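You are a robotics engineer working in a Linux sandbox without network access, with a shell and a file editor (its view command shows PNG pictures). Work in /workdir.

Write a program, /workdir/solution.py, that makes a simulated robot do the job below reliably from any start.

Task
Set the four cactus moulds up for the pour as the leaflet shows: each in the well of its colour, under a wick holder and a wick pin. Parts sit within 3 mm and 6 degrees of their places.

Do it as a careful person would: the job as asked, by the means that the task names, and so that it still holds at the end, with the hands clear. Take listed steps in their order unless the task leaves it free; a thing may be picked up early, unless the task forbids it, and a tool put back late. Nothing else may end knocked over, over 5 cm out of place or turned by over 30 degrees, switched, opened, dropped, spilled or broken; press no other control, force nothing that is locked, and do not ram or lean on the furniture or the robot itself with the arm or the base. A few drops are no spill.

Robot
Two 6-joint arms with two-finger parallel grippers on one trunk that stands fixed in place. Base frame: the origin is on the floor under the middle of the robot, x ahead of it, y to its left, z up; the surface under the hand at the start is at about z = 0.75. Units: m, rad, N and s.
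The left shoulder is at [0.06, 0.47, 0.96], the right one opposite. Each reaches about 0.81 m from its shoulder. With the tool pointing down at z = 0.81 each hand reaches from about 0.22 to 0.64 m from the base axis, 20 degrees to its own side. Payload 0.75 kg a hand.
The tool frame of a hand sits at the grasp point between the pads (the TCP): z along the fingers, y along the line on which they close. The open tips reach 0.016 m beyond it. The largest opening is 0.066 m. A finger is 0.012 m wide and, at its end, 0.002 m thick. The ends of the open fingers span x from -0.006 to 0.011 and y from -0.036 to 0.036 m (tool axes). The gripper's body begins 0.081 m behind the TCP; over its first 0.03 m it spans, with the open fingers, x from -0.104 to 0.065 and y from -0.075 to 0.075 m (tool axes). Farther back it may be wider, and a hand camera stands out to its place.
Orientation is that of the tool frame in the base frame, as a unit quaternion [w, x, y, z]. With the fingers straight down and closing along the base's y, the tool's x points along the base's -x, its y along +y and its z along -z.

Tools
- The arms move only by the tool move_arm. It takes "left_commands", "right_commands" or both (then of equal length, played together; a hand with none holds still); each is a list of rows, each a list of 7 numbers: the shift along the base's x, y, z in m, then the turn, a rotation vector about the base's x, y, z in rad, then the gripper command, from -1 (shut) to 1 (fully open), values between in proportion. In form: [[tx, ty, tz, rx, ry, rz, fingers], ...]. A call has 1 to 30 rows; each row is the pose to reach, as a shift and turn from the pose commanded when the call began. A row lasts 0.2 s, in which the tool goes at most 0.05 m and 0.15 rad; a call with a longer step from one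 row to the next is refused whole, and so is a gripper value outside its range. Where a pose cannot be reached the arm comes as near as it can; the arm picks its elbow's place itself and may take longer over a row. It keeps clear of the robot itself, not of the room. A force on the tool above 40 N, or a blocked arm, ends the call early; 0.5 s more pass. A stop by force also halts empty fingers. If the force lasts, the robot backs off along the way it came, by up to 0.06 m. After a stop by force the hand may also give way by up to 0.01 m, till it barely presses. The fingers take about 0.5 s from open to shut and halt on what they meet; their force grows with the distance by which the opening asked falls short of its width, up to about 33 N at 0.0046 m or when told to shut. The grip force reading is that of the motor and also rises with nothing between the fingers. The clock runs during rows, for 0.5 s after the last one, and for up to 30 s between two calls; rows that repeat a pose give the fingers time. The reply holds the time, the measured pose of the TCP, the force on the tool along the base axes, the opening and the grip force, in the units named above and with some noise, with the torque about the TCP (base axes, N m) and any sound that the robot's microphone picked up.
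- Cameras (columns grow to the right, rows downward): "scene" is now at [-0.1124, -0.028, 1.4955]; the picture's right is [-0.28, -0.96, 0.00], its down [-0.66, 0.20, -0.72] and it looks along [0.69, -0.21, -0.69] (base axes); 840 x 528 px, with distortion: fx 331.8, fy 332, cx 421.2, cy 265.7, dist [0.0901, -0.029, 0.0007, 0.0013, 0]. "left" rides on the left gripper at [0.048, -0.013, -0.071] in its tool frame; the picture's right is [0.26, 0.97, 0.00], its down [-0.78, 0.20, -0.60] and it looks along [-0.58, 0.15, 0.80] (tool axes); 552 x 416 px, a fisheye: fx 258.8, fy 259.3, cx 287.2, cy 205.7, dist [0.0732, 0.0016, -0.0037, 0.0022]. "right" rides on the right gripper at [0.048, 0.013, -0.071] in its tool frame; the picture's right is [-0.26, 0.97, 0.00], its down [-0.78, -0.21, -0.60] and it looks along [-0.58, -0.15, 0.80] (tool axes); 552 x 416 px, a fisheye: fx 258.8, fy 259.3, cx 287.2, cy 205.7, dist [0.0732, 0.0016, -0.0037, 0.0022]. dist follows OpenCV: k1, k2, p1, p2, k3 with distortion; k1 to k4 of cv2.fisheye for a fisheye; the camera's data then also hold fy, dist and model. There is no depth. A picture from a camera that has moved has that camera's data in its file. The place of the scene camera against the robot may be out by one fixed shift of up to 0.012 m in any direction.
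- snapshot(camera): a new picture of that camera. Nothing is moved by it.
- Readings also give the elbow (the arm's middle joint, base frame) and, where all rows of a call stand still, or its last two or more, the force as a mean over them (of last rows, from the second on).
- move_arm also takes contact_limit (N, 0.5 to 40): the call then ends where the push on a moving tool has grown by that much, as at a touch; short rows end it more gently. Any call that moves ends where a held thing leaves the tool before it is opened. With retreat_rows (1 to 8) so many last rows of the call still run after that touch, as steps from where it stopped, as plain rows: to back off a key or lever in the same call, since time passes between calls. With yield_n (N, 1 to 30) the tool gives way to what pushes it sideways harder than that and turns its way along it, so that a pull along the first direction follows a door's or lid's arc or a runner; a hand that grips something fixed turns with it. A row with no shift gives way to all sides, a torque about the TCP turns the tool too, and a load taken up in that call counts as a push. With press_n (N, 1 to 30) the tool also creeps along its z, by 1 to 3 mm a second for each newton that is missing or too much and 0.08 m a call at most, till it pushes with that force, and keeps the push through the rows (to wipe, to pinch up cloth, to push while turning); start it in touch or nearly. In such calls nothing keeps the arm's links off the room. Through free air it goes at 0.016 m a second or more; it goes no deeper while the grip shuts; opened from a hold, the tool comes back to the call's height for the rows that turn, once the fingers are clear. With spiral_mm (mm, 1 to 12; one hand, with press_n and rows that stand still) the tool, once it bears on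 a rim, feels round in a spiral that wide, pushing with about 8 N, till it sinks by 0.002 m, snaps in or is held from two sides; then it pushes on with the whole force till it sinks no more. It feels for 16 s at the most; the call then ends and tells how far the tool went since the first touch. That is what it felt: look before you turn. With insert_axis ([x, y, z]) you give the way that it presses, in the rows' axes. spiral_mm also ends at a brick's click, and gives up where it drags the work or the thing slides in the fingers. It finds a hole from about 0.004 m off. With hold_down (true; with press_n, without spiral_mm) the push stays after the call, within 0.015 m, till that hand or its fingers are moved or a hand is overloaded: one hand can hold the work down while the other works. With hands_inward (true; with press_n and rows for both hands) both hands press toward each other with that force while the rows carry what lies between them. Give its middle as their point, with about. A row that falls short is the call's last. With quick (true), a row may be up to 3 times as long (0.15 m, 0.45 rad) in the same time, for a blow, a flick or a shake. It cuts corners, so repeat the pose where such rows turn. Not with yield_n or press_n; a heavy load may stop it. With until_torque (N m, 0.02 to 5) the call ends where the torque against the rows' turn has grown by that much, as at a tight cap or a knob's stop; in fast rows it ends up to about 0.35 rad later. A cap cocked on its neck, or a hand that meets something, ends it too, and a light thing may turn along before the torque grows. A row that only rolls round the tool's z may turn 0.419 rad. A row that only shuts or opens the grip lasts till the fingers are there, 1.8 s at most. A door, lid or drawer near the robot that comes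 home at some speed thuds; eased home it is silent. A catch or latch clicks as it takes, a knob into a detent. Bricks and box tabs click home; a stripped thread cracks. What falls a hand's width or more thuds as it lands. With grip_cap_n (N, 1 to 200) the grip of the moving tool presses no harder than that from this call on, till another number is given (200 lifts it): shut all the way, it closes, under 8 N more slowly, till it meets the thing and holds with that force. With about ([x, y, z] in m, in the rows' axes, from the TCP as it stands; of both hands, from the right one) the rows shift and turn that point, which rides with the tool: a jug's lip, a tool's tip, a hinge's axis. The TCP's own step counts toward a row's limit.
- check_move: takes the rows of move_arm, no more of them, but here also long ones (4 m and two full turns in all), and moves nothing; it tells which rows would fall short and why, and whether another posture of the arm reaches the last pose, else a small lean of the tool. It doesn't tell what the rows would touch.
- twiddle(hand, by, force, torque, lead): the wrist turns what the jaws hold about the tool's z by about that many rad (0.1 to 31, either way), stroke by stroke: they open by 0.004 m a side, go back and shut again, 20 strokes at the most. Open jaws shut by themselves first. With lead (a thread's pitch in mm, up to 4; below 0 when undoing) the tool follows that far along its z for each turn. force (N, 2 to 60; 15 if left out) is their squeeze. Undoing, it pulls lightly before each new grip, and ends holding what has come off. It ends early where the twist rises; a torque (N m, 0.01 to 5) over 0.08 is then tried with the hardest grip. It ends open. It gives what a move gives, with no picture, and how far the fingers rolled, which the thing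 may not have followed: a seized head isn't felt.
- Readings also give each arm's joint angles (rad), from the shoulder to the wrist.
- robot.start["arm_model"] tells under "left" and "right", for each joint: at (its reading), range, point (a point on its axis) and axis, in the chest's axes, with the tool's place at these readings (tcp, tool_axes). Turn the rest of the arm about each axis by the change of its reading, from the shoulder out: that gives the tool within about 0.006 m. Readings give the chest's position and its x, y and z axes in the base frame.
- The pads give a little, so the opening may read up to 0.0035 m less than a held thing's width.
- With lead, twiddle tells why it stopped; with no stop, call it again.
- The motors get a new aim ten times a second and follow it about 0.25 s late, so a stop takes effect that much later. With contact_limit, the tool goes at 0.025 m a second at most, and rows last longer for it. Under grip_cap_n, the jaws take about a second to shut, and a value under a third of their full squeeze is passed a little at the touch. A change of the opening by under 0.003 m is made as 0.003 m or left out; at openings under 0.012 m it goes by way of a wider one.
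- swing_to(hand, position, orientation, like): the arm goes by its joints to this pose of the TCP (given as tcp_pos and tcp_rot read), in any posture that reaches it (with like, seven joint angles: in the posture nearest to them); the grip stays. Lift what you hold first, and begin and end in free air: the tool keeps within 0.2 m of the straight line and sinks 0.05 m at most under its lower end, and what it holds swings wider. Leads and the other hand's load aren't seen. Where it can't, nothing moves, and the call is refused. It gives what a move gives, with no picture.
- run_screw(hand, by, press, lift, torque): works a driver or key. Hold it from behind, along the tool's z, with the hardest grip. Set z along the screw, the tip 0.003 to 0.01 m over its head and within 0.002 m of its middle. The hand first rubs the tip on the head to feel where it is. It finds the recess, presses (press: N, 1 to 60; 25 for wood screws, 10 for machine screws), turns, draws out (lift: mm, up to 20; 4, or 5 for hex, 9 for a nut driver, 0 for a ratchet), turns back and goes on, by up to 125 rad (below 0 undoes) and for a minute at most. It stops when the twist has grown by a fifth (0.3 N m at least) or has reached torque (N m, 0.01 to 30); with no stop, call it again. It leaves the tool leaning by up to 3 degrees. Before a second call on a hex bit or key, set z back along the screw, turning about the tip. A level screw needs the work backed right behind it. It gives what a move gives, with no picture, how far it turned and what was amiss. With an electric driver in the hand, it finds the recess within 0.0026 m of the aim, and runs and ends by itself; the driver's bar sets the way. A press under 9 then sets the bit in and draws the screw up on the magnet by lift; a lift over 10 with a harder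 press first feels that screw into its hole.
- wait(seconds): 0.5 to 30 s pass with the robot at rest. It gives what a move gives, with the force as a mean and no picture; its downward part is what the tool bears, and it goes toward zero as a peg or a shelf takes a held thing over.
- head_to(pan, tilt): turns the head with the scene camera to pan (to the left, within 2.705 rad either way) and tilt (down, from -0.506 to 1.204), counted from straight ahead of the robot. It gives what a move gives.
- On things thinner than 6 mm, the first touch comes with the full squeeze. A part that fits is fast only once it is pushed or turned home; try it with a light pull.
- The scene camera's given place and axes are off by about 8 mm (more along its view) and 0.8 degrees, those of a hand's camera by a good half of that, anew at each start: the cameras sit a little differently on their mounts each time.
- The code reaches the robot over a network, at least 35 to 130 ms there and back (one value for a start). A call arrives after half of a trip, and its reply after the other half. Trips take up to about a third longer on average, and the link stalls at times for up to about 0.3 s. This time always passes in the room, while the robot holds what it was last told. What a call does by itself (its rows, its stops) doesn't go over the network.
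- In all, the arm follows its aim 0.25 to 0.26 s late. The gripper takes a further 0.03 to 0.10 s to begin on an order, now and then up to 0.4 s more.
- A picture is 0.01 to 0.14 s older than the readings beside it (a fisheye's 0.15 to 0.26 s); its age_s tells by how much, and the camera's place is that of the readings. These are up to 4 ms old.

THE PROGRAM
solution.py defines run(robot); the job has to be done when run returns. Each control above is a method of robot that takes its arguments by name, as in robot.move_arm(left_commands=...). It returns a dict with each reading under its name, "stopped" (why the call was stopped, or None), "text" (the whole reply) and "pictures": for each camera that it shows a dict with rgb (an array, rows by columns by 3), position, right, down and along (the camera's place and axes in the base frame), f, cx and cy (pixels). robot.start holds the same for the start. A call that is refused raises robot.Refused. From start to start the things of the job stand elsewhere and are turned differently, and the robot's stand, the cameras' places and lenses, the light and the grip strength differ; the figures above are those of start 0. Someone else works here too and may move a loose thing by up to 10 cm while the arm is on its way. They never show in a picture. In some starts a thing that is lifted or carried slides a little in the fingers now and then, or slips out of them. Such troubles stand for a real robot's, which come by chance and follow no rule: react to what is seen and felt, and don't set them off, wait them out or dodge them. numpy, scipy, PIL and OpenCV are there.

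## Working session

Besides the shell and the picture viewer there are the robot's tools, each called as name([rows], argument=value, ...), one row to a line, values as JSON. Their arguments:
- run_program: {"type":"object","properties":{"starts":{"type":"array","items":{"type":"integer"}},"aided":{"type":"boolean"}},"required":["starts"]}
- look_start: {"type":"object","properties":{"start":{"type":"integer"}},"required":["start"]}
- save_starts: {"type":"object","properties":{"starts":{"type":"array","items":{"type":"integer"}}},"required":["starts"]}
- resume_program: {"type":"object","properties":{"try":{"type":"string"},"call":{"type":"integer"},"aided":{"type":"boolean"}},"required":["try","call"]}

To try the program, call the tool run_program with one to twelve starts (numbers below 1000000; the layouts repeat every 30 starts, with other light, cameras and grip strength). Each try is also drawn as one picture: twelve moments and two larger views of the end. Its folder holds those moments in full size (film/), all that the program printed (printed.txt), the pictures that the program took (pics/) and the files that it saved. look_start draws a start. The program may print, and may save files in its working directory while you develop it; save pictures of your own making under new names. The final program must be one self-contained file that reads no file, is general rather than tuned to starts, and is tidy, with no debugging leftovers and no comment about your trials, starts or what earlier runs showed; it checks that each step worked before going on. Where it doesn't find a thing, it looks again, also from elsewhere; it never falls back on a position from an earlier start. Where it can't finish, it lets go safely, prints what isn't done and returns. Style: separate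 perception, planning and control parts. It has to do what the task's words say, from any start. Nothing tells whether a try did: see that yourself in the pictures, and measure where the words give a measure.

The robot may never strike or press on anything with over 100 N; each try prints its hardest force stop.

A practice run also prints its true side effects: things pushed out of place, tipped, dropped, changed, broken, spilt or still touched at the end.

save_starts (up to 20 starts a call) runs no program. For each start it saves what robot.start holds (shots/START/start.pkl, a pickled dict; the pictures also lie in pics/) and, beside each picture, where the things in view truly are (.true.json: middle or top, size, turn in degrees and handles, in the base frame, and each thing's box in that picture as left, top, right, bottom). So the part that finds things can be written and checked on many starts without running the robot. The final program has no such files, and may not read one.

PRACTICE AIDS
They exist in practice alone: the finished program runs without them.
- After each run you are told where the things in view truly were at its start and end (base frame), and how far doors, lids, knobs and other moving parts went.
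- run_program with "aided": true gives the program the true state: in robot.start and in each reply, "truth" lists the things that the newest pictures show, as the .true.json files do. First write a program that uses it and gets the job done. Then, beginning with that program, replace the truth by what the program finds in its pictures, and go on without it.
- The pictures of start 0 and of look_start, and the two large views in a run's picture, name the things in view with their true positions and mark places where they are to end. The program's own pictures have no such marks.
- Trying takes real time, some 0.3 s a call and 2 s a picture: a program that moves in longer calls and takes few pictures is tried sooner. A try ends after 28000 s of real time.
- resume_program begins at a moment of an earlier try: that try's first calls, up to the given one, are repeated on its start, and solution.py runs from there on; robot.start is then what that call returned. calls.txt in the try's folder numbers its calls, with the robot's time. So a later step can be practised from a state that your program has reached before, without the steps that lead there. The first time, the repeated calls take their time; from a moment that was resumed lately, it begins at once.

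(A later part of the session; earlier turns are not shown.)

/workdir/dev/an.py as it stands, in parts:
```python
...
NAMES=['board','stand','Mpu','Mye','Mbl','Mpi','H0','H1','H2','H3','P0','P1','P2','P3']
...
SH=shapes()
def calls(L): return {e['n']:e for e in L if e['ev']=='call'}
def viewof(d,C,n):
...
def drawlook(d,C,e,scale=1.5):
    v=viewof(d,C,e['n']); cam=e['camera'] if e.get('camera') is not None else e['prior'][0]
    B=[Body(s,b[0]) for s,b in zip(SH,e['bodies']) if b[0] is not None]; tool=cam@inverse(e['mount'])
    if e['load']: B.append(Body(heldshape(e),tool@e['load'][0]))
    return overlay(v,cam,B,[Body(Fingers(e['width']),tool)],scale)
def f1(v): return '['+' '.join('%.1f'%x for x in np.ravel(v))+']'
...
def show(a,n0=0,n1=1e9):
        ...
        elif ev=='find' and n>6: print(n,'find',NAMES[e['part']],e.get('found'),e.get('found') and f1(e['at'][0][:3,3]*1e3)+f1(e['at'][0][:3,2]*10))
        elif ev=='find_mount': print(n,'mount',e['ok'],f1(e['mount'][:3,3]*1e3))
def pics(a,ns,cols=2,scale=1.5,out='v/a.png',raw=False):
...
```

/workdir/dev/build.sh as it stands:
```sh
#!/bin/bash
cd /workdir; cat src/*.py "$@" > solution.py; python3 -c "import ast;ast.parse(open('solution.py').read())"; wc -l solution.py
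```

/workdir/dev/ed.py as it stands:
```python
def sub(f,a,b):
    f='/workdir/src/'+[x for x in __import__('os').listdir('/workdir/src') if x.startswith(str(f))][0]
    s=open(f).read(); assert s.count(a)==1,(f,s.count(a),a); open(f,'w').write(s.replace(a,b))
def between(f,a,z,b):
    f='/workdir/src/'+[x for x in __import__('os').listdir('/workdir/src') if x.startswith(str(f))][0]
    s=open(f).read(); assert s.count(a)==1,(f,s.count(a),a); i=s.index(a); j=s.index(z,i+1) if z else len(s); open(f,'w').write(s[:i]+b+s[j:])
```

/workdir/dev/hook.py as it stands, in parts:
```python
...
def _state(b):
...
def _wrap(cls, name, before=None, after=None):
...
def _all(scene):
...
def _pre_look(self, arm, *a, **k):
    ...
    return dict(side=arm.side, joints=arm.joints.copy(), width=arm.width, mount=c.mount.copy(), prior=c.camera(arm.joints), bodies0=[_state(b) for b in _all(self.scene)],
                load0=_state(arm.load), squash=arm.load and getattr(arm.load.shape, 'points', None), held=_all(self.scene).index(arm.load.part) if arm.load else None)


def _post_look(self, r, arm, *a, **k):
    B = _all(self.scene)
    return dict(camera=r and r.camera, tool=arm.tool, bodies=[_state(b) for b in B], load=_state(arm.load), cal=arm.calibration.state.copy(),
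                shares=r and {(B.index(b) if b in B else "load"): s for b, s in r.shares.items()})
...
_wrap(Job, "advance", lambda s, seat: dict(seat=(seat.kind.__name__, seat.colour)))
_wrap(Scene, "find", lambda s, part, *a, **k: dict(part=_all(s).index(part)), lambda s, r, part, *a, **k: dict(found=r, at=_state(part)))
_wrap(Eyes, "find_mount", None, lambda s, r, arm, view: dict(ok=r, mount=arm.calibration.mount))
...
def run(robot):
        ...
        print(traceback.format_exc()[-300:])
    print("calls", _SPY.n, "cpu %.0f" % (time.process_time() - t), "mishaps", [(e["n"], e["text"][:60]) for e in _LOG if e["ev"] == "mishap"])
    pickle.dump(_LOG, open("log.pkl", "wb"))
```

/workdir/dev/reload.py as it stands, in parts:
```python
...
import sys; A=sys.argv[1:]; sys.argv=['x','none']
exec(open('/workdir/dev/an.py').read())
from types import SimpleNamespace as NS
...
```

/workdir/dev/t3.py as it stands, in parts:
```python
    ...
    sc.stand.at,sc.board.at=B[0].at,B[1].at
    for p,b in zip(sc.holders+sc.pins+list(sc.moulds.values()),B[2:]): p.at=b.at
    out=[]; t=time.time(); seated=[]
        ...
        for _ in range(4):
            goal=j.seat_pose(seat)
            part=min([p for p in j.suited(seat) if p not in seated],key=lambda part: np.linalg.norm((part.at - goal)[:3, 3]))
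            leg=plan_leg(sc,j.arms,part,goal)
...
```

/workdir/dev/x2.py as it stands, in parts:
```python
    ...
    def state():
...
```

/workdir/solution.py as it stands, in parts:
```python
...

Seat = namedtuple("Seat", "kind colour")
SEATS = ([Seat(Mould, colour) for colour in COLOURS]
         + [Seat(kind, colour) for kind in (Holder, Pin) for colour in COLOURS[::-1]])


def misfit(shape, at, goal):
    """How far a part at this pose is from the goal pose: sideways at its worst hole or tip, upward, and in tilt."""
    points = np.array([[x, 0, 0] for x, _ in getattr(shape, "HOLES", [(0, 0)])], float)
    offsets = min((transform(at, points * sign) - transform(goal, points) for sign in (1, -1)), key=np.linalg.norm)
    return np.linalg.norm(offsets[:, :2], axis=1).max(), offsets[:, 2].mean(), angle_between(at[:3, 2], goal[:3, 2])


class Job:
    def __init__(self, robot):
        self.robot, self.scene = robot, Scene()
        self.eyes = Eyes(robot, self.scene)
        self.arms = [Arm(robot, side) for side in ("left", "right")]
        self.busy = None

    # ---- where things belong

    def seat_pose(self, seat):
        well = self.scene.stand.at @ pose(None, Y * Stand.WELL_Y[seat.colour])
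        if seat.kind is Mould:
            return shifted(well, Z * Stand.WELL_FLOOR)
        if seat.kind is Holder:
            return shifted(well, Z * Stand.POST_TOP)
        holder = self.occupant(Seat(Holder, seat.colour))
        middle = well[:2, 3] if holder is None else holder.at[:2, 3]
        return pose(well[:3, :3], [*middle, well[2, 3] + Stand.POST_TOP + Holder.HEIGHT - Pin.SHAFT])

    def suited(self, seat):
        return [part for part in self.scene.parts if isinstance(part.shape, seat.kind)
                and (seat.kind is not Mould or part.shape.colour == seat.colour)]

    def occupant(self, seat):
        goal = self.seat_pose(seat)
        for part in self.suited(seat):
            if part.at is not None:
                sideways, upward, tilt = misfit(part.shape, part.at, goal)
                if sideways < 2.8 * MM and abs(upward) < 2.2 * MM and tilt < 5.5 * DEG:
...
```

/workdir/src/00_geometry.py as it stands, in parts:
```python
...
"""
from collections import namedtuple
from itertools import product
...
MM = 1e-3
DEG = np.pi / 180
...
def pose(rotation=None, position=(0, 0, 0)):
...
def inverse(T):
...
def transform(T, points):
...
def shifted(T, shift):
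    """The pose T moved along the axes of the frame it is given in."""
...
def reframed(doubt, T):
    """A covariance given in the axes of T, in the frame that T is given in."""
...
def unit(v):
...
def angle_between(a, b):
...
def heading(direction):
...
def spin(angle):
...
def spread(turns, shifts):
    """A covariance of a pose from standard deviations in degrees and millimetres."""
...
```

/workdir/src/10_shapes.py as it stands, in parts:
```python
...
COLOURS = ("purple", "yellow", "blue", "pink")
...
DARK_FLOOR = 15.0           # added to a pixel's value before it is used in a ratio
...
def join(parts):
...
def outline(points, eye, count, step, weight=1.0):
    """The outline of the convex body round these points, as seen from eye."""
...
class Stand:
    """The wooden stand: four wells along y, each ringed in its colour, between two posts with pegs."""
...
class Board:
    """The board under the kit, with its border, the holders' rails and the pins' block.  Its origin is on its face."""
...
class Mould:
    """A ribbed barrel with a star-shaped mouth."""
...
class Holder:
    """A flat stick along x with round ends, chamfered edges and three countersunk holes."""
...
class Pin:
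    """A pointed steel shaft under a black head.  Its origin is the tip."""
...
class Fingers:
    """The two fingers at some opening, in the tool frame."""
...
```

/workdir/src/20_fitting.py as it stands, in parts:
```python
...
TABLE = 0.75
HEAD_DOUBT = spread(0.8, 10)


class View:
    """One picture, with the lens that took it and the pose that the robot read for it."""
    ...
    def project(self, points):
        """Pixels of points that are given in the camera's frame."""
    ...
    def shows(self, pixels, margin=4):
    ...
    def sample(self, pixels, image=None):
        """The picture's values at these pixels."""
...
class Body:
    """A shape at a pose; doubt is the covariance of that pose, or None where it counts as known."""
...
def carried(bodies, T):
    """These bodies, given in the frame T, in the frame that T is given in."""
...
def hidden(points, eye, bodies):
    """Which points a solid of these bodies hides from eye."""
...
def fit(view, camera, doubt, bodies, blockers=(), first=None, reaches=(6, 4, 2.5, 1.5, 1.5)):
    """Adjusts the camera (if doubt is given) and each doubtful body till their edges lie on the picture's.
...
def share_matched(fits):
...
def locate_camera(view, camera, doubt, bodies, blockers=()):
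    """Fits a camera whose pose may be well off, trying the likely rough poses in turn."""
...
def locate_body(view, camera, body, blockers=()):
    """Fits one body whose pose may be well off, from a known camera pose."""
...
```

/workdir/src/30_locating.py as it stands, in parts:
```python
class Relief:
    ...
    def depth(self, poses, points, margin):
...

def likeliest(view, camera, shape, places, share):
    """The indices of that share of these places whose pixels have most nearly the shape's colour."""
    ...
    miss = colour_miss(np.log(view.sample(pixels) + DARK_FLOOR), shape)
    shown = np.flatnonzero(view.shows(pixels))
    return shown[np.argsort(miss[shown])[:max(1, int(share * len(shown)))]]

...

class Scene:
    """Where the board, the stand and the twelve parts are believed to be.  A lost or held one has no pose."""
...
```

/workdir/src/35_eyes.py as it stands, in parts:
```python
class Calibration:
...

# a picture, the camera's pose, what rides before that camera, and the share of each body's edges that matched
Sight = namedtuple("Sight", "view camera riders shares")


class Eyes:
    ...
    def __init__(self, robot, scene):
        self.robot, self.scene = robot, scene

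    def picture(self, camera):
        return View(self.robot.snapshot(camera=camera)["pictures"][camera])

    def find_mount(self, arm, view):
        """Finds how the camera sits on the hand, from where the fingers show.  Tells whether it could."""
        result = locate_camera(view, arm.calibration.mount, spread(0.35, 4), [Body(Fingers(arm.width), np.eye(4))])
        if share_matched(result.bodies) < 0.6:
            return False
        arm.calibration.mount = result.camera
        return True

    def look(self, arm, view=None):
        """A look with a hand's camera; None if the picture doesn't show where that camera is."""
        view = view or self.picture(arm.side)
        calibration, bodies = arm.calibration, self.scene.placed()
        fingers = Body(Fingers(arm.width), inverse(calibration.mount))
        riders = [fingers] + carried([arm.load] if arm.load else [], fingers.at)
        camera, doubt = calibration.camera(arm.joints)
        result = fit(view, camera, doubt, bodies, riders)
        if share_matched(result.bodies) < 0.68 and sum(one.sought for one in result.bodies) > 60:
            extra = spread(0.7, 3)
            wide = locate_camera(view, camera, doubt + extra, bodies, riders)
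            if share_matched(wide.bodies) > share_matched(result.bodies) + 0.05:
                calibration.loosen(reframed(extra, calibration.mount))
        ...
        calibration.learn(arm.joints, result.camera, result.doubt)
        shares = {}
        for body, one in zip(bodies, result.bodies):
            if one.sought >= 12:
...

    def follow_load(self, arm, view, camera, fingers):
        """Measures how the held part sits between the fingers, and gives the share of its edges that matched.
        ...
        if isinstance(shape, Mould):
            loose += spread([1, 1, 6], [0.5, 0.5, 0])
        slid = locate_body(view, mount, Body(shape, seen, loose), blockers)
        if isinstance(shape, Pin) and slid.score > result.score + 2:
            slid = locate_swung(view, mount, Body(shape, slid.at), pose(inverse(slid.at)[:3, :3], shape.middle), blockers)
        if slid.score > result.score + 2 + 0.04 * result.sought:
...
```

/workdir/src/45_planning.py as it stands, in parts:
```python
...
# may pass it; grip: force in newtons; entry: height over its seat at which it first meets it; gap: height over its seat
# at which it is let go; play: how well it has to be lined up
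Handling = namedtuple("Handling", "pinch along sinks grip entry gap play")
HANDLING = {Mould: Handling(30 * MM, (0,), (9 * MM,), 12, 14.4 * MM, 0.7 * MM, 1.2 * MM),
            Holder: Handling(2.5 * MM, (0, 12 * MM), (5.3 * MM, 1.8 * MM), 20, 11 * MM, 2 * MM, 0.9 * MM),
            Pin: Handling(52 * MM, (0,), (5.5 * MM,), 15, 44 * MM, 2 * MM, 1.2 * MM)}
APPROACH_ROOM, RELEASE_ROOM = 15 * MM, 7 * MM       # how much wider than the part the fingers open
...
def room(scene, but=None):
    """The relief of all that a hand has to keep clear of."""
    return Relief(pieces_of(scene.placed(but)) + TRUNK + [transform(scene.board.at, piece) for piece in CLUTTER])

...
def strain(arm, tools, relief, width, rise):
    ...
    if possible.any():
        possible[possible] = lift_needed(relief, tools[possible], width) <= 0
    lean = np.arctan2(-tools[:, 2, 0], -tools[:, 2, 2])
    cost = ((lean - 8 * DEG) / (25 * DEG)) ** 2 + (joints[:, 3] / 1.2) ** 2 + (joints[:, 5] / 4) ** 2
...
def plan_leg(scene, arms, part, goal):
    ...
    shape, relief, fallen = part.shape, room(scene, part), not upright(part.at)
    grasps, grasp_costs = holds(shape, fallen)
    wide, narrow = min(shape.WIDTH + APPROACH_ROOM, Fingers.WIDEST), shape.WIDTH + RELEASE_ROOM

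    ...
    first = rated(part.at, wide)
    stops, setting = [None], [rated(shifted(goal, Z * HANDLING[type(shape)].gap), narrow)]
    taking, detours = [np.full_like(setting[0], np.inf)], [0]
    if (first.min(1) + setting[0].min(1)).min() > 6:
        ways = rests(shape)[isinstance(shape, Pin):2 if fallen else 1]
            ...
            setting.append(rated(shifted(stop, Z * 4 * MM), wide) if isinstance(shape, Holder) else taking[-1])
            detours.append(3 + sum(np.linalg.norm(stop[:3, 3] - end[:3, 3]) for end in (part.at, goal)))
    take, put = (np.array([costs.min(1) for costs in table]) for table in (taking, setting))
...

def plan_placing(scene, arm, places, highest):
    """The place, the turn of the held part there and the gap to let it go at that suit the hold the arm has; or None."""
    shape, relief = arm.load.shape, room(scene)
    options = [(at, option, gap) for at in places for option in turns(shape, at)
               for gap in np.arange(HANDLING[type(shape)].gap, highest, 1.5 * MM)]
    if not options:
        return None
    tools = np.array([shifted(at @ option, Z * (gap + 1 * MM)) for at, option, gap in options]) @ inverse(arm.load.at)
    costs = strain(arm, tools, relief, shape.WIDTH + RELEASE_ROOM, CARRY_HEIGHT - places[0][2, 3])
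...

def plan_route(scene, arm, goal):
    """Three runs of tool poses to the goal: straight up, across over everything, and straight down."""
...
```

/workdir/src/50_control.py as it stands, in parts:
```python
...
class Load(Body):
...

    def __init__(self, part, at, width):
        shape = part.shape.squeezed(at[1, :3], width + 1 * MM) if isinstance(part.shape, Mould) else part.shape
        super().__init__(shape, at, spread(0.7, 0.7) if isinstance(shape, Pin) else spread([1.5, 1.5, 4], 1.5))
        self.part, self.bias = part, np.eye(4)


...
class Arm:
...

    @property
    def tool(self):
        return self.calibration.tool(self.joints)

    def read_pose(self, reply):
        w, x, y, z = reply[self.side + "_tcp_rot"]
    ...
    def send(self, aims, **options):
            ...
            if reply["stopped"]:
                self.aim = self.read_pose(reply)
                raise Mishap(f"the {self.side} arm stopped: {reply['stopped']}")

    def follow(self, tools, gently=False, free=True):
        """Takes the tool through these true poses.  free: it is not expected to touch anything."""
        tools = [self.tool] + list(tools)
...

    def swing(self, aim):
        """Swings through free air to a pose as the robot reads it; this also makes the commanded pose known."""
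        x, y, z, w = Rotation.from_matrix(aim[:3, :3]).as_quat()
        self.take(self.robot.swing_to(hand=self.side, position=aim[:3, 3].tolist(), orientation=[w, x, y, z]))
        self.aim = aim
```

```bash
cd /workdir; cp -r src /tmp/src_old; cat > /tmp/e.py <<'EOF'
exec(open('/workdir/dev/ed.py').read())
# ---------------- scene
between(30,'class Scene:',None,'''Seat = namedtuple("Seat", "kind colour")
SEATS = ([Seat(Mould, colour) for colour in COLOURS]
         + [Seat(kind, colour) for kind in (Holder, Pin) for colour in COLOURS[::-1]])      # in the leaflet's order


def below(seat):
    """The seats at the same well that have to be filled first."""
    return [other for other in SEATS[:SEATS.index(seat)] if other.colour == seat.colour]


def misfit(shape, at, goal):
    """How far a part at this pose is from the goal pose: sideways at its worst hole or tip, upward, and in tilt."""
    points = np.array([[x, 0, 0] for x, _ in getattr(shape, "HOLES", [(0, 0)])], float)
    offsets = min((transform(at, points * sign) - transform(goal, points) for sign in (1, -1)), key=np.linalg.norm)
    return np.linalg.norm(offsets[:, :2], axis=1).max(), offsets[:, 2].mean(), angle_between(at[:3, 2], goal[:3, 2])


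class Scene:
    """Where the board, the stand and the twelve parts are believed to be.

    A held part has no pose.  A lost one keeps the pose at which it was last seen, if any.
    """
    FLAT = spread([1e-3, 1e-3, 1], [8, 8, 1e-3])        # the doubt of something that stands flat, before it is fitted

    def __init__(self):
        self.board, self.stand = Body(Board(), None), Body(Stand(), None)
        self.parts = [Body(Mould(colour), None) for colour in COLOURS] + [Body(kind(), None) for kind in (Holder, Pin) for _ in COLOURS]
        self.lost = list(self.parts)
        self.seated, self.on_stand = {}, {}             # the part in each filled seat, and its pose on the stand
        self.refuted = []                               # where a close look has shown that a part is not

    def placed(self, but=None, ghosts=False):
        return [body for body in [self.board, self.stand] + self.parts
                if body.at is not None and body is not but and (ghosts or body not in self.lost)]

    def suited(self, seat):
        """The parts that could fill this seat and are in no other."""
        return [part for part in self.parts if isinstance(part.shape, seat.kind) and part not in self.seated.values()
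                and (seat.kind is not Mould or part.shape.colour == seat.colour)]

    def seat_pose(self, seat):
        well = self.stand.at @ pose(None, Y * Stand.WELL_Y[seat.colour])
        if seat.kind is Mould:
            return shifted(well, Z * Stand.WELL_FLOOR)
        if seat.kind is Holder:
            return shifted(well, Z * Stand.POST_TOP)
        holder = self.seated.get(Seat(Holder, seat.colour))
        hole = shifted(well, Z * Stand.POST_TOP) if holder is None else holder.at
        return pose(well[:3, :3], hole[:3, 3] + Z * (Holder.HEIGHT - Pin.SHAFT))

    def accept(self, part):
        """Counts a part as seated if it sits in a free seat of its own; tells whether it does."""
        for seat in SEATS:
            if seat not in self.seated and part in self.suited(seat):
                sideways, upward, tilt = misfit(part.shape, part.at, self.seat_pose(seat))
                if sideways < 2.5 * MM and abs(upward) < 2.2 * MM and tilt < 4.5 * DEG:
                    self.seated[seat], self.on_stand[seat] = part, inverse(self.stand.at) @ part.at
        return part in self.seated.values()

    def follow_stand(self):
        """Seated parts go where the stand goes."""
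        for seat, part in self.seated.items():
            part.at = self.stand.at @ self.on_stand[seat]
            part.doubt = reframed(self.stand.doubt, inverse(self.on_stand[seat])) + spread(0.3, 0.3)

    def jostle(self):
        """Allows for a touch that may have shifted the stand."""
        self.stand.doubt = self.stand.doubt + spread([0, 0, 0.4], [1.2, 1.2, 0])
        self.follow_stand()

    def unseat(self, part):
        self.seated = {seat: other for seat, other in self.seated.items() if other is not part}

    def lose(self, part):
        self.unseat(part)
        if part not in self.lost:
            self.lost.append(part)

    def find_stand(self, view, camera, doubt):
        """Finds the stand and the board under it in a picture from the head; gives that camera's pose, or None."""
        shape, height = self.stand.shape, TABLE + Board.THICKNESS
        places = flat_grid(pose(None, (0.45, 0, height)), (0.25, 0.5), 14 * MM)
        places = places[likeliest(view, camera, shape, places + Z * shape.TOP, 0.25)]
        scored = []
        for angle in np.arange(-90, 90, 5) * DEG:
            support = outline_support(view, camera, shape, spin(angle), places, 1.0)
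            scored += [(support[k], shifted(spin(angle), places[k]), places[k]) for k in np.argsort(-support)[:5]]
        for _, rough, _ in best_apart(scored, 6, 30 * MM):
            fits = [locate_body(view, camera, Body(shape, rough @ spin(angle), spread([1, 1, 3], [14, 14, 8])))
                    for angle in (0, np.pi)]
            at = max(fits, key=lambda result: result.matched).at
            at = shifted(spin(heading(at[:3, 0])), [*at[:2, 3], height])
            seated = [Body(part.shape, at @ self.on_stand[seat], self.FLAT) for seat, part in self.seated.items()]
            under = Body(self.board.shape, at @ pose(None, np.negative(Board.STAND)), self.FLAT)
            for board in [under] if self.board.at is None else [self.board, under]:
                result = locate_camera(view, camera, doubt, [Body(shape, at, self.FLAT), board] + seated)
                if min(share_matched([one]) for one in result.bodies[:2]) > 0.45:
                    self.put_kit(result.bodies[0].at, result.bodies[1].at)
                    return result.camera
        return None

    def put_kit(self, stand, board):
        """Gives the stand and the board these poses; the parts go along with them."""
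        for part in self.parts:
            if part.at is not None:
                part.at = board @ inverse(self.board.at) @ part.at
        self.board.at, self.stand.at, self.stand.doubt = board, stand, spread([1e-3, 1e-3, 0.3], [1, 1, 1e-3])
        self.follow_stand()

    def find(self, part, view, camera, blockers=(), avoid=()):
        """Searches one picture for a lost part, but not at the points to avoid, and gives it its pose if it is there."""
        shape, eye, known = part.shape, camera[:3, 3], self.placed()
        relief = Relief(pieces_of(known))
        places = flat_grid(self.board.at @ pose(None, -X * 0.04), np.array(Board.HALF) + [0.07, 0.14], shape.probe)
        places[:, 2] = relief.height(places, 6 * MM)
        middles = places + Z * shape.WIDTH / 2
        twins = [body for body in known if type(body.shape) is type(shape)]
        free = ~hidden(middles, eye, known + carried(blockers, camera)) & ~hidden(2 * middles - eye, eye, twins)
        places = places[free][likeliest(view, camera, shape, middles[free], 0.12)]
        others = carried(known, inverse(camera)) + list(blockers)
        guesses = [Body(shape, rough, level_doubt(rough, [3, 3, 8], [4, 4, 1]))
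                   for way in rests(shape) for rough in rough_places(view, camera, shape, way, places, relief)]
        guesses += [Body(shape, self.seat_pose(seat), spread([5, 5, 4], [2, 2, 4])) for seat in SEATS
                    if isinstance(shape, seat.kind) and seat not in self.seated]
        best, best_merit = None, 0
        for guess in guesses:
            result = locate_body(view, camera, guess, others)
            merit, middle = result.score + 0.3 * result.matched, transform(result.at, shape.middle)
            if (result.matched >= max(0.55 * result.sought, 16) and merit > best_merit
                    and not hidden(2 * middle[None] - eye, eye, twins)[0]
                    and all(np.linalg.norm(middle - point) > 15 * MM for point in avoid)
                    and has_colour(view, camera, Body(shape, result.at), others)):
                best, best_merit = result, merit
        if best is not None:
            part.at, part.doubt = best.at, best.doubt + level_doubt(best.at, [0.1, 0.1, 1], [2, 2, 0.1])
            self.lost.remove(part)
            self.settle(part, view, camera, blockers)

    def settle(self, part, view, camera, blockers=()):
        """Where a part seems to stand level on what lies under it, and the picture allows it, takes it that it does."""
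        shape, known = part.shape, self.placed(part)
        level = shifted(spin(heading(part.at[:3, 0])), part.at[:3, 3])
        feet = transform(level, shape.points[shape.points[:, 2] < shape.points[:, 2].min() + 1e-6])
        level = shifted(level, Z * (Relief(pieces_of(known)).height(feet).max() - feet[0, 2]))
        if abs((level - part.at)[2, 3]) < 5 * MM and angle_between(part.at[:3, 2], Z) < 8 * DEG:
            others = carried(known, inverse(camera)) + list(blockers)
            free = fit(view, camera, None, [part], others, None, (1.5,)).bodies[0]
            held = fit(view, camera, None, [Body(shape, level, spread([0.1, 0.1, 3], [3, 3, 0.1]))], others).bodies[0]
            if held.matched > 0.85 * free.matched:
                part.at, part.doubt = held.at, held.doubt + spread([0, 0, 1], [2, 2, 0])
''')
sub(30,'def likeliest(','''def has_colour(view, camera, body, blockers):
    """Whether the picture has a body's colour just inside its outline, where that shows."""
    shape, eye = body.shape, camera[:3, 3]
    rim = outline(transform(body.at, shape.points), eye, 24, 0)
    points = rim.point - shape.probe * rim.outward
    pixels = view.project(transform(inverse(camera), points))
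    pixels = pixels[view.shows(pixels) & ~hidden(points, eye, carried(blockers, camera))]
    return len(pixels) > 3 and np.median(colour_miss(np.log(view.sample(pixels) + DARK_FLOOR), shape)) < 0.75


def likeliest(''')
sub(30,'''    shown = np.flatnonzero(view.shows(pixels))
''','''    shown = np.flatnonzero(view.shows(pixels))
''')
# ---------------- eyes
sub(35,'''# a picture, the camera's pose, what rides before that camera, and the share of each body's edges that matched
Sight = namedtuple("Sight", "view camera riders shares")
''','''# a picture, the camera's pose, what rides before that camera, the share of each body's edges that matched,
# and the bodies that should show plainly but don't
Sight = namedtuple("Sight", "view camera riders shares absent")
''')
sub(35,'''        self.robot, self.scene = robot, scene

    def picture(self, camera):
        return View(self.robot.snapshot(camera=camera)["pictures"][camera])
''','''        self.robot, self.scene = robot, scene
        self.head = None            # the head camera's true pose, once it has found the stand

    def picture(self, camera):
        return View(self.robot.snapshot(camera=camera)["pictures"][camera])

    def survey(self):
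        """A look from the head, which finds the stand and as many lost parts as it can.  Tells whether the stand shows."""
        scene, view = self.scene, self.picture("scene")
        if self.head is None:
            self.head = camera = scene.find_stand(view, view.read, HEAD_DOUBT)
        else:
            kit = fit(view, self.head, STILL_DOUBT, scene.placed())
            moved = min(share_matched([one]) for one in kit.bodies[:2]) < 0.45
            camera = scene.find_stand(view, self.head, STILL_DOUBT) if moved else kit.camera
        if camera is None:
            return False
        bodies = scene.placed()
        for body, one in zip(bodies[2:], fit(view, camera, None, bodies).bodies[2:]):
            if one.sought >= 20 and one.matched < 0.3 * one.sought and body not in scene.seated.values():
                scene.lose(body)
        for part in list(scene.lost):
            scene.find(part, view, camera, avoid=scene.refuted)
        return True
''')
between(35,'''        shares = {}
''','''    def follow_load''','''        shares, absent = {}, []
        for body, one in zip(bodies, result.bodies):
            if one.sought >= 12:
                shares[body] = one.matched / one.sought
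                if body.doubt is not None and shares[body] > 0.5:
                    body.at, body.doubt = one.at, one.doubt + level_doubt(one.at, [0.01, 0.01, 0.2], [0.3, 0.3, 0.01])
                elif one.sought >= (30 if isinstance(body.shape, Pin) else 60) and shares[body] < 0.2:
                    absent.append(body)
        self.scene.follow_stand()
        if arm.load:
            shares[arm.load] = self.follow_load(arm, view, result.camera, fingers)
        return Sight(view, result.camera, riders, shares, absent)

    def search(self, sight):
        for part in list(self.scene.lost):
            self.scene.find(part, sight.view, sight.camera, sight.riders)

''')
sub(35,'''            loose += spread([1, 1, 6], [0.5, 0.5, 0])
''','''            loose += spread([1, 1, 6], [0.5, 0.5, 0])
        elif isinstance(shape, Holder):
            loose += spread([4, 0, 0.3], [0, 0.3, 0])
''')
sub(20,'HEAD_DOUBT = spread(0.8, 10)\n','HEAD_DOUBT, STILL_DOUBT = spread(0.8, 10), spread(0.1, 1)       # of the head camera, before and after its first fit\n')
# ---------------- planning
sub(45,'pieces_of(scene.placed(but)) + TRUNK','pieces_of(scene.placed(but, ghosts=True)) + TRUNK')
sub(45,'''# at which it is let go; play: how well it has to be lined up
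Handling = namedtuple("Handling", "pinch along sinks grip entry gap play")''','''# at which it is let go; play: how well it has to be lined up; detour: cost of putting it down for another grasp
Handling = namedtuple("Handling", "pinch along sinks grip entry gap play detour")''')
sub(45,'0.7 * MM, 1.2 * MM),','0.7 * MM, 1.2 * MM, 1.5),')
sub(45,'(5.3 * MM, 1.8 * MM), 20, 11 * MM, 2 * MM, 0.9 * MM),','(5.3 * MM, 2.2 * MM), 20, 11 * MM, 2 * MM, 0.9 * MM, 3),')
sub(45,'2 * MM, 1.2 * MM)}','2 * MM, 1.2 * MM, 3)}')
sub(45,'''    grasps, grasp_costs = holds(shape, fallen)
    wide''','''    handling, (grasps, grasp_costs) = HANDLING[type(shape)], holds(shape, fallen)
    wide''')
sub(45,'Z * HANDLING[type(shape)].gap), narrow)]','Z * handling.gap), narrow)]')
sub(45,'.min() > 6:','.min() > 3 + handling.detour:')
sub(45,'detours.append(3 + sum','detours.append(handling.detour + sum')
sub(45,'tools[possible], width) <= 0\n','tools[possible], width) < 0.5 * MM\n')
sub(45,'Z * (gap + 1 * MM))','Z * (gap + 0.5 * MM))')
between(45,'def plan_route(',None,'''def within_reach(arm, tool):
    """This tool pose, drawn level towards the shoulder as far as the arm needs."""
    kinematics = arm.calibration.kinematics
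    inward = unit((kinematics.shoulder - transform(tool, kinematics.wrist)) * [1, 1, 0])
    tools = np.array([shifted(tool, inward * way) for way in np.arange(0, 0.1, 2 * MM)])
    return tools[np.argmax(arm.calibration.postures(tools)[1] < 0.985)]


def clearance(scene, arm, joints):
    """The margin to keep on the way to this posture; wider while the arm is little known or something is lost."""
    return 14 * MM + 1.5 * np.sqrt(np.linalg.eigvalsh(arm.calibration.tool_doubt(joints)[3:, 3:])[-1]) + 30 * MM * bool(scene.lost)


def plan_rise(scene, arm, least):
    """The pose straight above the tool at which it is clear of everything, and at least so much higher."""
    lift = lift_needed(room(scene), arm.tool[None], arm.width, clearance(scene, arm, arm.joints), arm.load)[0]
    return within_reach(arm, shifted(arm.tool, Z * max(lift, least)))


def plan_route(scene, arm, goal):
    """Three runs of tool poses to the goal: straight up, across over everything, and straight down."""
    calibration, start = arm.calibration, arm.tool
    end = calibration.postures(goal[None])[0][0]
    shares = np.linspace(0, 1, 41)
    tools = np.array([pose(calibration.tool(arm.joints + share * (end - arm.joints))[:3, :3],
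                           start[:3, 3] + share * (goal - start)[:3, 3]) for share in shares])
    lift = lift_needed(room(scene), tools, arm.width, clearance(scene, arm, end), arm.load)
    height = np.max(tools[:, 2, 3] + lift, where=lift > 0, initial=0)
    tools[:, 2, 3] = np.linspace(max(start[2, 3], height), max(goal[2, 3], height), len(tools))
    tools = [within_reach(arm, tool) for tool in tools]
    return tools[:1], tools, [within_reach(arm, goal)]
''')
# ---------------- control
sub(50,'''    def __init__(self, part, at, width):
''','''    def __init__(self, part, at, width):
''')
sub(50,'''        self.part, self.bias = part, np.eye(4)
''','''        self.part, self.origin, self.bias, self.tries = part, part.at, np.eye(4), 0
''')
sub(50,'''    def read_pose(self, reply):''','''    @property
    def dropped(self):
        return self.load is not None and self.width < 4 * MM

    def read_pose(self, reply):''')
sub(50,'''                self.aim = self.read_pose(reply)
                raise Mishap(f"the {self.side} arm stopped: {reply['stopped']}")
''','''                self.aim = self.read_pose(reply)
                raise Mishap(f"the {self.side} arm stopped: {reply['stopped']}")
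            if self.dropped:
                raise Mishap(f"the {self.side} hand has lost its part")
''')
between(50,'    def swing(self, aim):',None,'''    def swing(self, aim):
        """Swings through free air to a pose as the robot reads it; this also makes the commanded pose known."""
        x, y, z, w = Rotation.from_matrix(aim[:3, :3]).as_quat()
        like = np.insert(self.kinematics.postures(aim[None])[0][0], 2, 0)
        reply = self.robot.swing_to(hand=self.side, position=aim[:3, 3].tolist(), orientation=[w, x, y, z], like=like.tolist())
        self.take(reply)
        self.aim = self.read_pose(reply) if reply["stopped"] else aim
''')
EOF
python3 /tmp/e.py; cat > src/60_job.py <<'EOF'


# ============================================================================= the job

class Job:
    HEAD_POSES = ((-0.15, 0.95), (0.3, 0.85), (-0.6, 0.85))     # pan and tilt
    LEGS_PER_SEAT, INSPECTIONS, APPROACHES = 9, 5, 7

    def __init__(self, robot):
        self.robot, self.scene = robot, Scene()
        self.eyes = Eyes(robot, self.scene)
        self.arms = [Arm(robot, side) for side in ("left", "right")]
        self.busy = None            # the arm that is out over the board
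        self.last = None            # the part that was handled last

    @property
    def load(self):
        return next((arm.load for arm in self.arms if arm.load), None)

    # ---- getting about

    def park_pose(self, arm):
        return pose(DOWN, [0.3, np.copysign(0.52, arm.kinematics.shoulder[1]), 1.03])

    def use(self, arm):
        """Makes room for this arm."""
        if self.busy is not arm:
            self.park()
        self.busy = arm

    def park(self):
        if self.busy:
            self.travel(self.busy, self.park_pose(self.busy))
            self.busy.swing(self.park_pose(self.busy))
            self.busy = None

    def travel(self, arm, goal):
        for run in plan_route(self.scene, arm, goal):
            if len(run) > 1 or np.linalg.norm((run[0] - arm.tool)[:3, 3]) > 4 * MM:
                arm.follow(run)

    def go_to_see(self, point, distance):
        """Brings the hand that suits best to where it sees this point; gives its arm, or None if neither can."""
        views = [(*plan_view(self.scene, arm, point, distance), arm) for arm in self.arms]
        tool, cost, arm = min(views, key=lambda view: view[1] - (view[2] is self.busy))
        if not np.isfinite(cost):
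            return None
        self.use(arm)
        self.travel(arm, tool)
        return arm

    # ---- looking

    def look(self, arm, expected=None):
        """A look with a hand's camera, which has to show the kit, and the expected part, where they are believed to be."""
        sight = self.eyes.look(arm) or self.eyes.look(arm)
        if sight is None or self.scene.stand in sight.absent:
            raise Mishap(f"the {arm.side} camera doesn't show the kit where it should be")
        missed = [body for body in self.scene.parts if body in sight.absent or body is expected and sight.shares.get(body, 0) < 0.5]
        for part in missed:
            self.scene.refuted.append(transform(part.at, part.shape.middle))
            self.scene.lose(part)
        if missed:
            raise Mishap("a part isn't where it was")
        return sight

    def search(self):
        """Looks for the lost parts with the hands' cameras, from all over the board and round it."""
        last = next((part.at for part in self.scene.lost if part.at is not None), self.scene.board.at)
        points = flat_grid(self.scene.board.at, (0.07, 0.4), 0.133)
        for point in sorted(points, key=lambda point: np.linalg.norm(point - last[:3, 3])):
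            arm = self.scene.lost and self.go_to_see(point, 0.22)
            sight = arm and self.eyes.look(arm)
            if sight:
                self.eyes.search(sight)

    def inspect(self):
        """Looks at every well from close by, with empty hands; a part that isn't seated after all is a mishap."""
        for colour in COLOURS:
            arm = self.go_to_see(transform(self.scene.seat_pose(Seat(Holder, colour)), Z * 10 * MM), 0.15)
            if arm is not None:
                arm.open(Fingers.WIDEST)
                shares = self.look(arm).shares
                for seat, part in list(self.scene.seated.items()):
                    if seat.colour == colour and shares.get(part, 1) < 0.35:
                        self.scene.lose(part)
                        raise Mishap(f"the {colour} well isn't as it was left")

    # ---- getting ready

    def prepare(self):
        for arm in self.arms:
            arm.swing(self.park_pose(arm))
        for pan, tilt in self.HEAD_POSES:
            self.robot.head_to(pan=pan, tilt=tilt)
            if self.eyes.survey():
                break
        else:
            raise Mishap("the stand isn't to be seen")
        for arm in self.arms[::-1]:
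            self.calibrate(arm)
        if self.scene.lost:
            self.search()

    def calibrate(self, arm):
        self.use(arm)
        side, mount = np.sign(arm.kinematics.shoulder[1]), arm.calibration.mount
        for x, y in ((-0.06, 0.16), (-0.1, 0.1), (-0.03, 0.22), (-0.12, 0.2), (-0.04, 0.06)):
            tool, cost = plan_view(self.scene, arm, transform(self.scene.stand.at, [x, side * y, 0.02]), 0.22)
            if np.isfinite(cost):
                self.travel(arm, tool)
                view = self.eyes.picture(arm.side)
                sight = self.eyes.find_mount(arm, view) and self.eyes.look(arm, view)
                if sight and sight.shares.get(self.scene.stand, 0) > 0.6:
                    return
                arm.calibration = Calibration(arm.kinematics, mount)
        raise Mishap(f"the {arm.side} camera can't be matched to the kit")

    # ---- picking up

    def pick(self, arm, part, grasp):
        shape, handling = part.shape, HANDLING[type(part.shape)]
        self.travel(arm, shifted(part.at @ grasp, Z * 45 * MM))
        arm.open(shape.WIDTH + APPROACH_ROOM)
        self.look(arm, part)
        if self.scene.accept(part):
            return
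        arm.move(shifted(part.at @ grasp, Z * 17 * MM))
        self.look(arm, part)
        for attempt in range(4):
            arm.move(part.at @ grasp, gently=True)
            self.look(arm)
            error = (arm.tool - part.at @ grasp)[:3, 3] / (1 + 0.25 * attempt)
            if np.linalg.norm(error[:2]) < 2 * MM and abs(error[2]) < 1.4 * MM:
                break
            arm.move(shifted(part.at @ grasp, Z * 8 * MM))
        else:
            raise Mishap("the hand doesn't come to the part")
        arm.shut(handling.grip)
        if not -7 * MM < arm.width - shape.WIDTH < 3 * MM:
            arm.open(shape.WIDTH + APPROACH_ROOM)
            self.scene.lose(part)
            raise Mishap("the grasp missed")
        at = inverse(arm.tool) @ part.at
        at[1, 3] -= transform(at, Z * handling.pinch)[1]
        arm.load, part.at = Load(part, at, arm.width), None
        if not isinstance(shape, Pin) and self.look(arm).shares[arm.load] > 0.55:
            self.eyes.gauge_load(arm, arm.load.origin)
        arm.move(within_reach(arm, shifted(arm.tool, Z * (handling.entry + 12 * MM))), gently=True, free=False)
        self.look(arm)

    def fetch(self, seat):
        """Picks up a part for this seat; gives the pose at which to put it down for another grasp, if it needs one."""
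        scene, goal = self.scene, self.scene.seat_pose(seat)
        if any(part in scene.lost for part in scene.suited(seat)):
            self.search()
        parts = [part for part in scene.suited(seat) if part not in scene.lost]
        for part in sorted(parts, key=lambda part: (part is not self.last, np.linalg.norm((part.at - goal)[:3, 3]))):
            leg = plan_leg(scene, self.arms, part, goal)
            if leg is not None:
                self.last = part
                self.use(leg.arm)
                self.pick(leg.arm, part, leg.grasp)
                return leg.stop
        raise Mishap("no part for it can be found and grasped")

    # ---- putting down

    def place(self, arm, where, entry):
        """Lowers the held part to the pose where(), which it enters at that height, and lets it go."""
        load, shape, play = arm.load, arm.load.shape, HANDLING[type(arm.load.shape)].play

        def lower(height, **how):
            arm.move(shifted(where() @ option, Z * height) @ inverse(load.at), gently=True, **how)
            if not how.get("free", True):
                self.scene.jostle()
            if self.look(arm).shares[load] < 0.3:
                raise Mishap("the held part doesn't show where it should")
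            return misfit(shape, arm.tool @ load.at, where())

        for attempt in range(self.APPROACHES):
            plan = plan_placing(self.scene, arm, [where()], entry)
            if plan is None:
                raise Mishap("the part has come to sit too badly in the fingers")
            _, option, gap = plan
            if attempt == 0:
                self.travel(arm, shifted(where() @ option, Z * (entry + 22 * MM)) @ inverse(load.at))
            self.look(arm)
            lower(entry + 9 * MM)
            if not entry:
                break
            sideways, upward, tilt = lower(entry + 3 * MM)
            if sideways < play * (1 + 0.12 * attempt) and tilt < 2.5 * DEG:
                sideways, upward, tilt = lower(entry - 6 * MM, free=False)
                if upward < entry - 3.3 * MM and tilt < 3 * DEG:
                    break
            arm.move(shifted(arm.tool, Z * (entry + 16 * MM - upward)), gently=True, free=False)
        else:
            raise Mishap("the part doesn't go in")
        for _ in range(2):
            plan = plan_placing(self.scene, arm, [where()], entry)
            gap = gap if plan is None else plan[2]
            if lower(gap, free=False)[1] < gap + 1.5 * MM:
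                break
        self.release(arm, where() @ option)

    def release(self, arm, goal):
        """Lets the held part go over the goal pose, draws back and sees where it has come to rest."""
        part, arm.load = arm.load.part, None
        part.at, part.doubt = goal, level_doubt(goal, [1.5, 1.5, 3], [1.5, 1.5, 1.5])
        arm.open(part.shape.WIDTH + RELEASE_ROOM)
        arm.move(within_reach(arm, shifted(arm.tool, Z * 30 * MM)), gently=True)
        sight = self.look(arm, part)
        if not self.scene.accept(part):
            self.scene.settle(part, sight.view, sight.camera, sight.riders)

    def set_down(self, arm, stop=None):
        """Puts the held part down: at the stop, or else back where it was, or else on any free place."""
        load, scene = arm.load, self.scene
        free = free_places(scene, load.shape, room(scene), rests(load.shape)[isinstance(load.shape, Pin):2])
        free = sorted(free, key=lambda at: np.linalg.norm((at - arm.tool)[:2, 3]))
        for places in ([] if stop is None else [stop], [load.origin] * (load.tries < 3), free[:len(free) // 4], free):
            sunk = len(places) == 1 and room(scene).depth(places[0][None], np.vstack(load.shape.pieces), 0)[0] > 5 * MM
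            entry = HANDLING[type(load.shape)].entry * sunk
            plan = plan_placing(scene, arm, places, entry)
            if plan is not None:
                return self.place(arm, lambda: plan[0], entry)
        raise Mishap("there is nowhere to put the part down")

    # ---- the whole of it

    def advance(self, seat):
        """Brings a part one leg nearer to this seat."""
        stop = None if self.load else self.fetch(seat)
        if self.load:
            arm = next(arm for arm in self.arms if arm.load)
            self.use(arm)
            arm.load.tries += 1
            entry = HANDLING[seat.kind].entry
            if (stop is None and arm.load.tries < 3 and arm.load.part in self.scene.suited(seat)
                    and plan_placing(self.scene, arm, [self.scene.seat_pose(seat)], entry)):
                self.place(arm, lambda: self.scene.seat_pose(seat), entry)
            else:
                self.set_down(arm, stop)

    def recover(self):
        """After a mishap: draws the hand up and finds out how things stand."""
        scene, arm, sight = self.scene, self.busy, None
        scene.jostle()
        for other in self.arms:
            if other.dropped:
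                other.load.part.at = other.load.origin
                scene.lose(other.load.part)
                other.load = None
        if arm:
            arm.move(plan_rise(scene, arm, 0 if arm.load else 30 * MM), gently=True, free=False)
            arm.swing(arm.aim)
            if not arm.load:
                arm.open(Fingers.WIDEST)
            sight = self.eyes.look(arm)
            if sight:
                self.eyes.search(sight)
        if sight is None or scene.stand in sight.absent or scene.lost and not self.load:
            self.park()
            self.eyes.survey()

    def work(self):
        """Fills the seats in their order, as far as it can, and inspects them."""
        legs, upset = Counter(), False
        while legs[None] < self.INSPECTIONS:
            seat = next((seat for seat in SEATS if seat not in self.scene.seated and legs[seat] < self.LEGS_PER_SEAT
                         and all(other in self.scene.seated for other in below(seat))), None)
            legs[seat] += 1
            try:
                if upset:
                    self.recover()
                    upset = False
                if seat is not None:
                    self.advance(seat)
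                elif self.load:
                    self.advance(SEATS[0])
                else:
                    return self.inspect()
            except (Mishap, self.robot.Refused) as mishap:
                print(f"{mishap}; looking again")
                upset = True

    def finish(self):
        """Leaves the hands empty and clear, and tells what isn't done."""
        for seat in SEATS:
            if seat not in self.scene.seated:
                print(f"not done: the {seat.kind.__name__.lower()} at the {seat.colour} well")
        self.park()


def run(robot):
    job = Job(robot)
    job.prepare()
    job.work()
    job.finish()
EOF
cat > /tmp/e.py <<'EOF'
exec(open('/workdir/dev/ed.py').read())
sub('00','from collections import namedtuple','from collections import Counter, namedtuple')
sub(45,'def plan_placing(scene, arm, places, highest):','def plan_placing(scene, arm, places, entry):')
sub(45,'''    shape, relief = arm.load.shape, room(scene)
''','''    shape, relief = arm.load.shape, room(scene)
    highest = min(entry - 3.5 * MM, 10 * MM) if entry else 14 * MM
''')
EOF
python3 /tmp/e.py; python3 - <<'EOF'
s=open('/workdir/dev/hook.py').read()
s=s.replace('''lambda s, r, part, *a, **k: dict(found=r, at=_state(part)))''','''lambda s, r, part, *a, **k: dict(found=part not in s.lost, at=_state(part)))
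_wrap(Scene, "accept", lambda s, part: dict(part=_all(s).index(part), at=inverse(s.stand.at) @ part.at), lambda s, r, part: dict(ok=r))
_wrap(Job, "recover")
_wrap(Job, "inspect")
_wrap(Job, "search")
_wrap(Eyes, "survey", None, lambda s, r: dict(ok=r, head=s.head, bodies=[_state(b) for b in _all(s.scene)]))''')
s=s.replace("load0=_state(arm.load),","lost=[_all(self.scene).index(b) for b in self.scene.lost], load0=_state(arm.load),")
s=s.replace("cal=arm.calibration.state.copy(),","cal=arm.calibration.state.copy(), bias=arm.load and arm.load.bias,")
s=s.replace('''print("calls", _SPY.n, "cpu %.0f" % (time.process_time() - t), "mishaps", [(e["n"], e["text"][:60]) for e in _LOG if e["ev"] == "mishap"])''','''print("calls", _SPY.n, "cpu %.0f" % (time.process_time() - t), "mishaps", [e["n"] for e in _LOG if e["ev"] == "mishap"])''')
s=s.replace("[-300:]","[-600:]")
open('/workdir/dev/hook.py','w').write(s)
s=open('/workdir/dev/an.py').read()
s=s.replace("        elif ev=='find_mount'","        elif ev=='accept':\n            if abs(e['at'][0,3])<.02 and abs(e['at'][1,3])<.14: print(n,'accept',NAMES[e['part']],e['ok'],f1(e['at'][:3,3]*1e3),'tilt %.1f'%(angle_between(e['at'][:3,2],Z)/DEG))\n        elif ev in('recover','inspect','search','survey'): print(n,'#',ev,e.get('ok',''))\n        elif ev=='find_mount'")
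s=s.replace("for s,b in zip(SH,e['bodies']) if b[0] is not None]","for k,(s,b) in enumerate(zip(SH,e['bodies'])) if b[0] is not None and k not in e.get('lost',())]")
s=s.replace("tool@e['load'][0]))\n","tool@(e['bias'] if e.get('bias') is not None else np.eye(4))@e['load'][0]))\n")
open('/workdir/dev/an.py','w').write(s)
s=open('/workdir/dev/t3.py').read()
s=s.replace("for p,b in zip(sc.holders+sc.pins+list(sc.moulds.values()),B[2:]): p.at=b.at","sc.lost=[]\n    for p,b in zip(sc.parts[4:]+sc.parts[:4],B[2:]): p.at=b.at").replace("j.seat_pose","sc.seat_pose").replace("j.suited","sc.suited").replace(",0.008)",",HANDLING[seat.kind].entry*(leg.stop is None))")
open('/workdir/dev/t3.py','w').write(s)
EOF
python3 dev/t3.py; cat dev/t1.py; dev/build.sh dev/hook.py
```

```text
0 [0.415, -0.07] MpuR27/67>-45~95T MyeL8/-45>-45~83@-107,73 MyeR8/45>45~84 MblL16/-45>-45~92 MpiL8/-45>-45~86 HpiR27/0>0~96 HblR8/0>0~91 HyeR0/0>0~84 HpuR0/0>0~75 PpiR16/59>59~95 PblR8/59>59~89 PyeR0/45>45~84 PpuR0/29>29~75 t 0.4
1 [0.465, -0.07] MpuR35/67>-22~94T MyeL8/-45>-45~87@-107,73 MyeR8/45>45~88 MblL22/67>-45~93T MpiL8/-45>-45~92 HpiR8/0>100~84@-107,41 HpiL16/-80>0~90T HblR16/0>0~93 HyeR8/0>0~86 HpuR8/0>0~78 PpiR27/75>75~95 PblR16/59>59~90 PyeR8/45>45~85 PpuR8/45>45~77 t 1.3
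2 [0.415, -0.02] MpuL8/-67>-67~80@-107,41 MpuR8/45>45~86 MyeL22/-45>-45~93 MblL8/-45>-45~90 MpiL8/-45>-45~80 HpiR8/0>80~82@-107,9 HpiL8/-100>180~88 HblR16/0>0~95 HyeR8/0>0~87 HpuR8/0>0~77 PpiR27/-75>59~95T PblR16/75>75~91 PyeR8/59>59~85 PpuR0/29>29~81 t 1.2
3 [0.415, -0.12] MpuR16/45>45~94 MyeR27/67>-45~95T MblL22/-157>-45~96T MpiL8/-45>-45~93 HpiR8/0>0~95 HblR0/0>0~87 HyeR0/0>0~78 HpuR0/0>0~70 PpiR8/59>59~93 PblR8/75>75~83 PyeR0/29>29~79 PpuR0/14>14~71 t 0.2
4 [0.515, -0.22] MpuR16/45>45~88 MyeR22/45>45~95 MblR27/44>44~94 MpiL16/-45>-45~89@-107,233 MpiR16/45>45~89 HpiR8/0>0~93 HblR8/0>0~85 HyeR8/0>0~79 HpuR8/0>0~74 PpiR8/45>45~93 PblR8/29>29~85 PyeR8/14>14~79 PpuR8/14>14~74 t 0.4
6 [0.515, -0.12] MpuR27/44>44~95 MyeL16/-45>-45~88@-140,105 MyeR8/45>45~87 MblL8/-45>-45~86@-140,137 MblR16/45>45~90 MpiL22/-45>-45~95 HpiR8/0>119~85@-107,41 HpiL31/-60>0~96T HblR16/0>0~92 HyeR8/0>0~87 HpuR8/0>0~80 PpiR22/45>45~95 PblR16/59>59~90 PyeR8/29>29~87 PpuR8/29>29~80 t 1.3
10 [0.465, -0.12] MpuR22/45>45~94 MyeL8/-45>-45~89@-107,105 MyeR8/45>45~85 MblL8/-45>-45~82@-140,137 MblR8/45>45~88 MpiL16/-45>-45~93 HpiR16/0>0~97 HblR8/0>0~90 HyeR8/0>0~81 HpuR8/0>0~73 PpiR16/59>59~93 PblR8/45>45~89 PyeR8/45>45~80 PpuR8/45>45~73 t 0.5
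17 [0.465, -0.22] MpuR8/45>45~88 MyeR16/45>45~93 MblR16/45>45~96 MpiR35/44>-22~94T HpiR8/0>0~87 HblR8/0>0~79 HyeR8/0>0~72 HpuR8/0>0~66 PpiR8/45>45~86 PblR8/45>45~78 PyeR8/29>29~71 PpuR8/29>29~66 t 0.2
22 [0.465, -0.02] MpuL8/-45>-45~81@-140,41 MpuR8/45>45~88 MyeL27/-45>-45~95 MblL8/-45>-45~95 MpiL8/-22>-22~86 HpiR8/0>100~87@-107,9 HpiL8/-80>180~94 HblR27/0>0~96 HyeR8/0>0~92 HpuR8/0>0~83 PpiL40/-75>-75~96 PblR22/75>75~94 PyeR8/45>45~91 PpuR8/45>45~82 t 1.2
27 [0.465, -0.17] MpuR16/45>45~90 MyeR22/45>45~96 MblR31/67>-22~94T MpiL27/-45>-45~93 HpiR8/0>0~93 HblR8/0>0~84 HyeR8/0>0~76 HpuR8/0>0~69 PpiR8/45>45~92 PblR8/45>45~83 PyeR8/45>45~76 PpuR8/29>29~69 t 0.2
28 [0.415, -0.17] MpuR8/45>45~91 MyeR16/45>45~94 MblR22/67>0~96T MpiL16/-45>-45~95 HpiR8/0>0~88 HblR0/0>0~82 HyeR0/0>0~73 HpuR0/0>0~66 PpiR8/75>75~87 PblR0/29>29~82 PyeR0/14>14~74 PpuR0/14>14~67 t 0.2
exec(open('/workdir/dev/lib.py').read())
ims=[]
for s in (0,3,1):
    L=pickle.load(open(f'runs/006_start{s}/log.pkl','rb')); S=L[0]['S']
    e=[e for e in L if 'pic' in e and e['cam']=='scene' and e['tag']=='clear'][0]
    v=View(e['pic']); sc=Scene(); t=time.time(); cam=sc.find_stand(v)
    print(s,'t',time.time()-t,change_between(pose(None,[S[0],S[1],.759]),sc.stand.at)*SC,change_between(sc.board.at,sc.stand.at)*SC)
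    for part in sc.parts:
        t=time.time(); ok=sc.find(part,v,cam,fallen=False); t=time.time()-t
        if ok:
            rel=inverse(sc.stand.at)@part.at
            print('  ',part.shape.colour,(transform(rel,part.shape.middle)*1e3).round(),rel[:3,2],'%d'%(heading(rel[:3,0])/DEG),'t %.1f'%t)
        else: print('  ',part.shape.colour,'none')
1954 solution.py
```

```bash
cd /workdir; cat > dev/t1.py <<'EOF'
import sys; A=sys.argv[1:]; sys.argv=['x','none']
exec(open('/workdir/dev/an.py').read())
for run in A:
    d,L=load(run); C=calls(L); n=[k for k in sorted(C) if C[k]['name']=='snapshot' and C[k]['kw']['camera']=='scene'][0]
    v=viewof(d,C,n); sc=Scene(); ey=Eyes(None,sc); ey.picture=lambda c: v; t=time.time(); ok=ey.survey(); t=time.time()-t
    K=kit((0,0)); K=[inverse(K[0].at)@b.at for b in K[2:]]; out=[]
    for part in sc.parts:
        if part in sc.lost: out.append('LOST'); continue
        rel=inverse(sc.stand.at)@part.at; e=min(((rel-k)[:3,3] for k in K),key=np.linalg.norm)
        out.append('%.0f/%.0f'%(np.linalg.norm(e)*1e3,angle_between(rel[:3,2],Z)/DEG))
    print(run,ok,f1(sc.stand.at[:2,3]*1e3),' '.join(out),'t %.1f'%t)
EOF
python3 dev/t1.py 011_start3 012_start17 013_start17 014_start27 015_start28 012_start3
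```

```text
011_start3 True [417.5 -137.1] 2/0 2/0 2/0 2/0 3/0 2/1 3/0 3/1 104/177 3/0 3/0 3/0 t 14.7
012_start17 True [481.8 -218.6] 3/0 3/0 3/0 3/0 2/0 2/0 2/0 2/0 64/83 59/82 57/86 97/8 t 16.2
013_start17 True [481.8 -218.6] 3/0 3/0 3/0 3/0 2/0 2/0 2/0 2/0 64/83 59/82 57/86 97/8 t 18.1
014_start27 True [447.7 -190.8] 1/0 2/0 2/0 2/0 2/0 2/0 2/0 3/0 56/85 104/178 62/83 97/7 t 16.5
015_start28 True [427.9 -238.6] 3/0 3/0 3/0 2/0 1/0 1/0 2/0 2/0 104/175 68/82 2/0 2/0 t 17.0
012_start3 True [417.2 -136.8] 1/0 2/0 1/0 2/0 3/0 4/0 3/0 3/1 104/177 65/84 104/178 4/0 t 16.3
```

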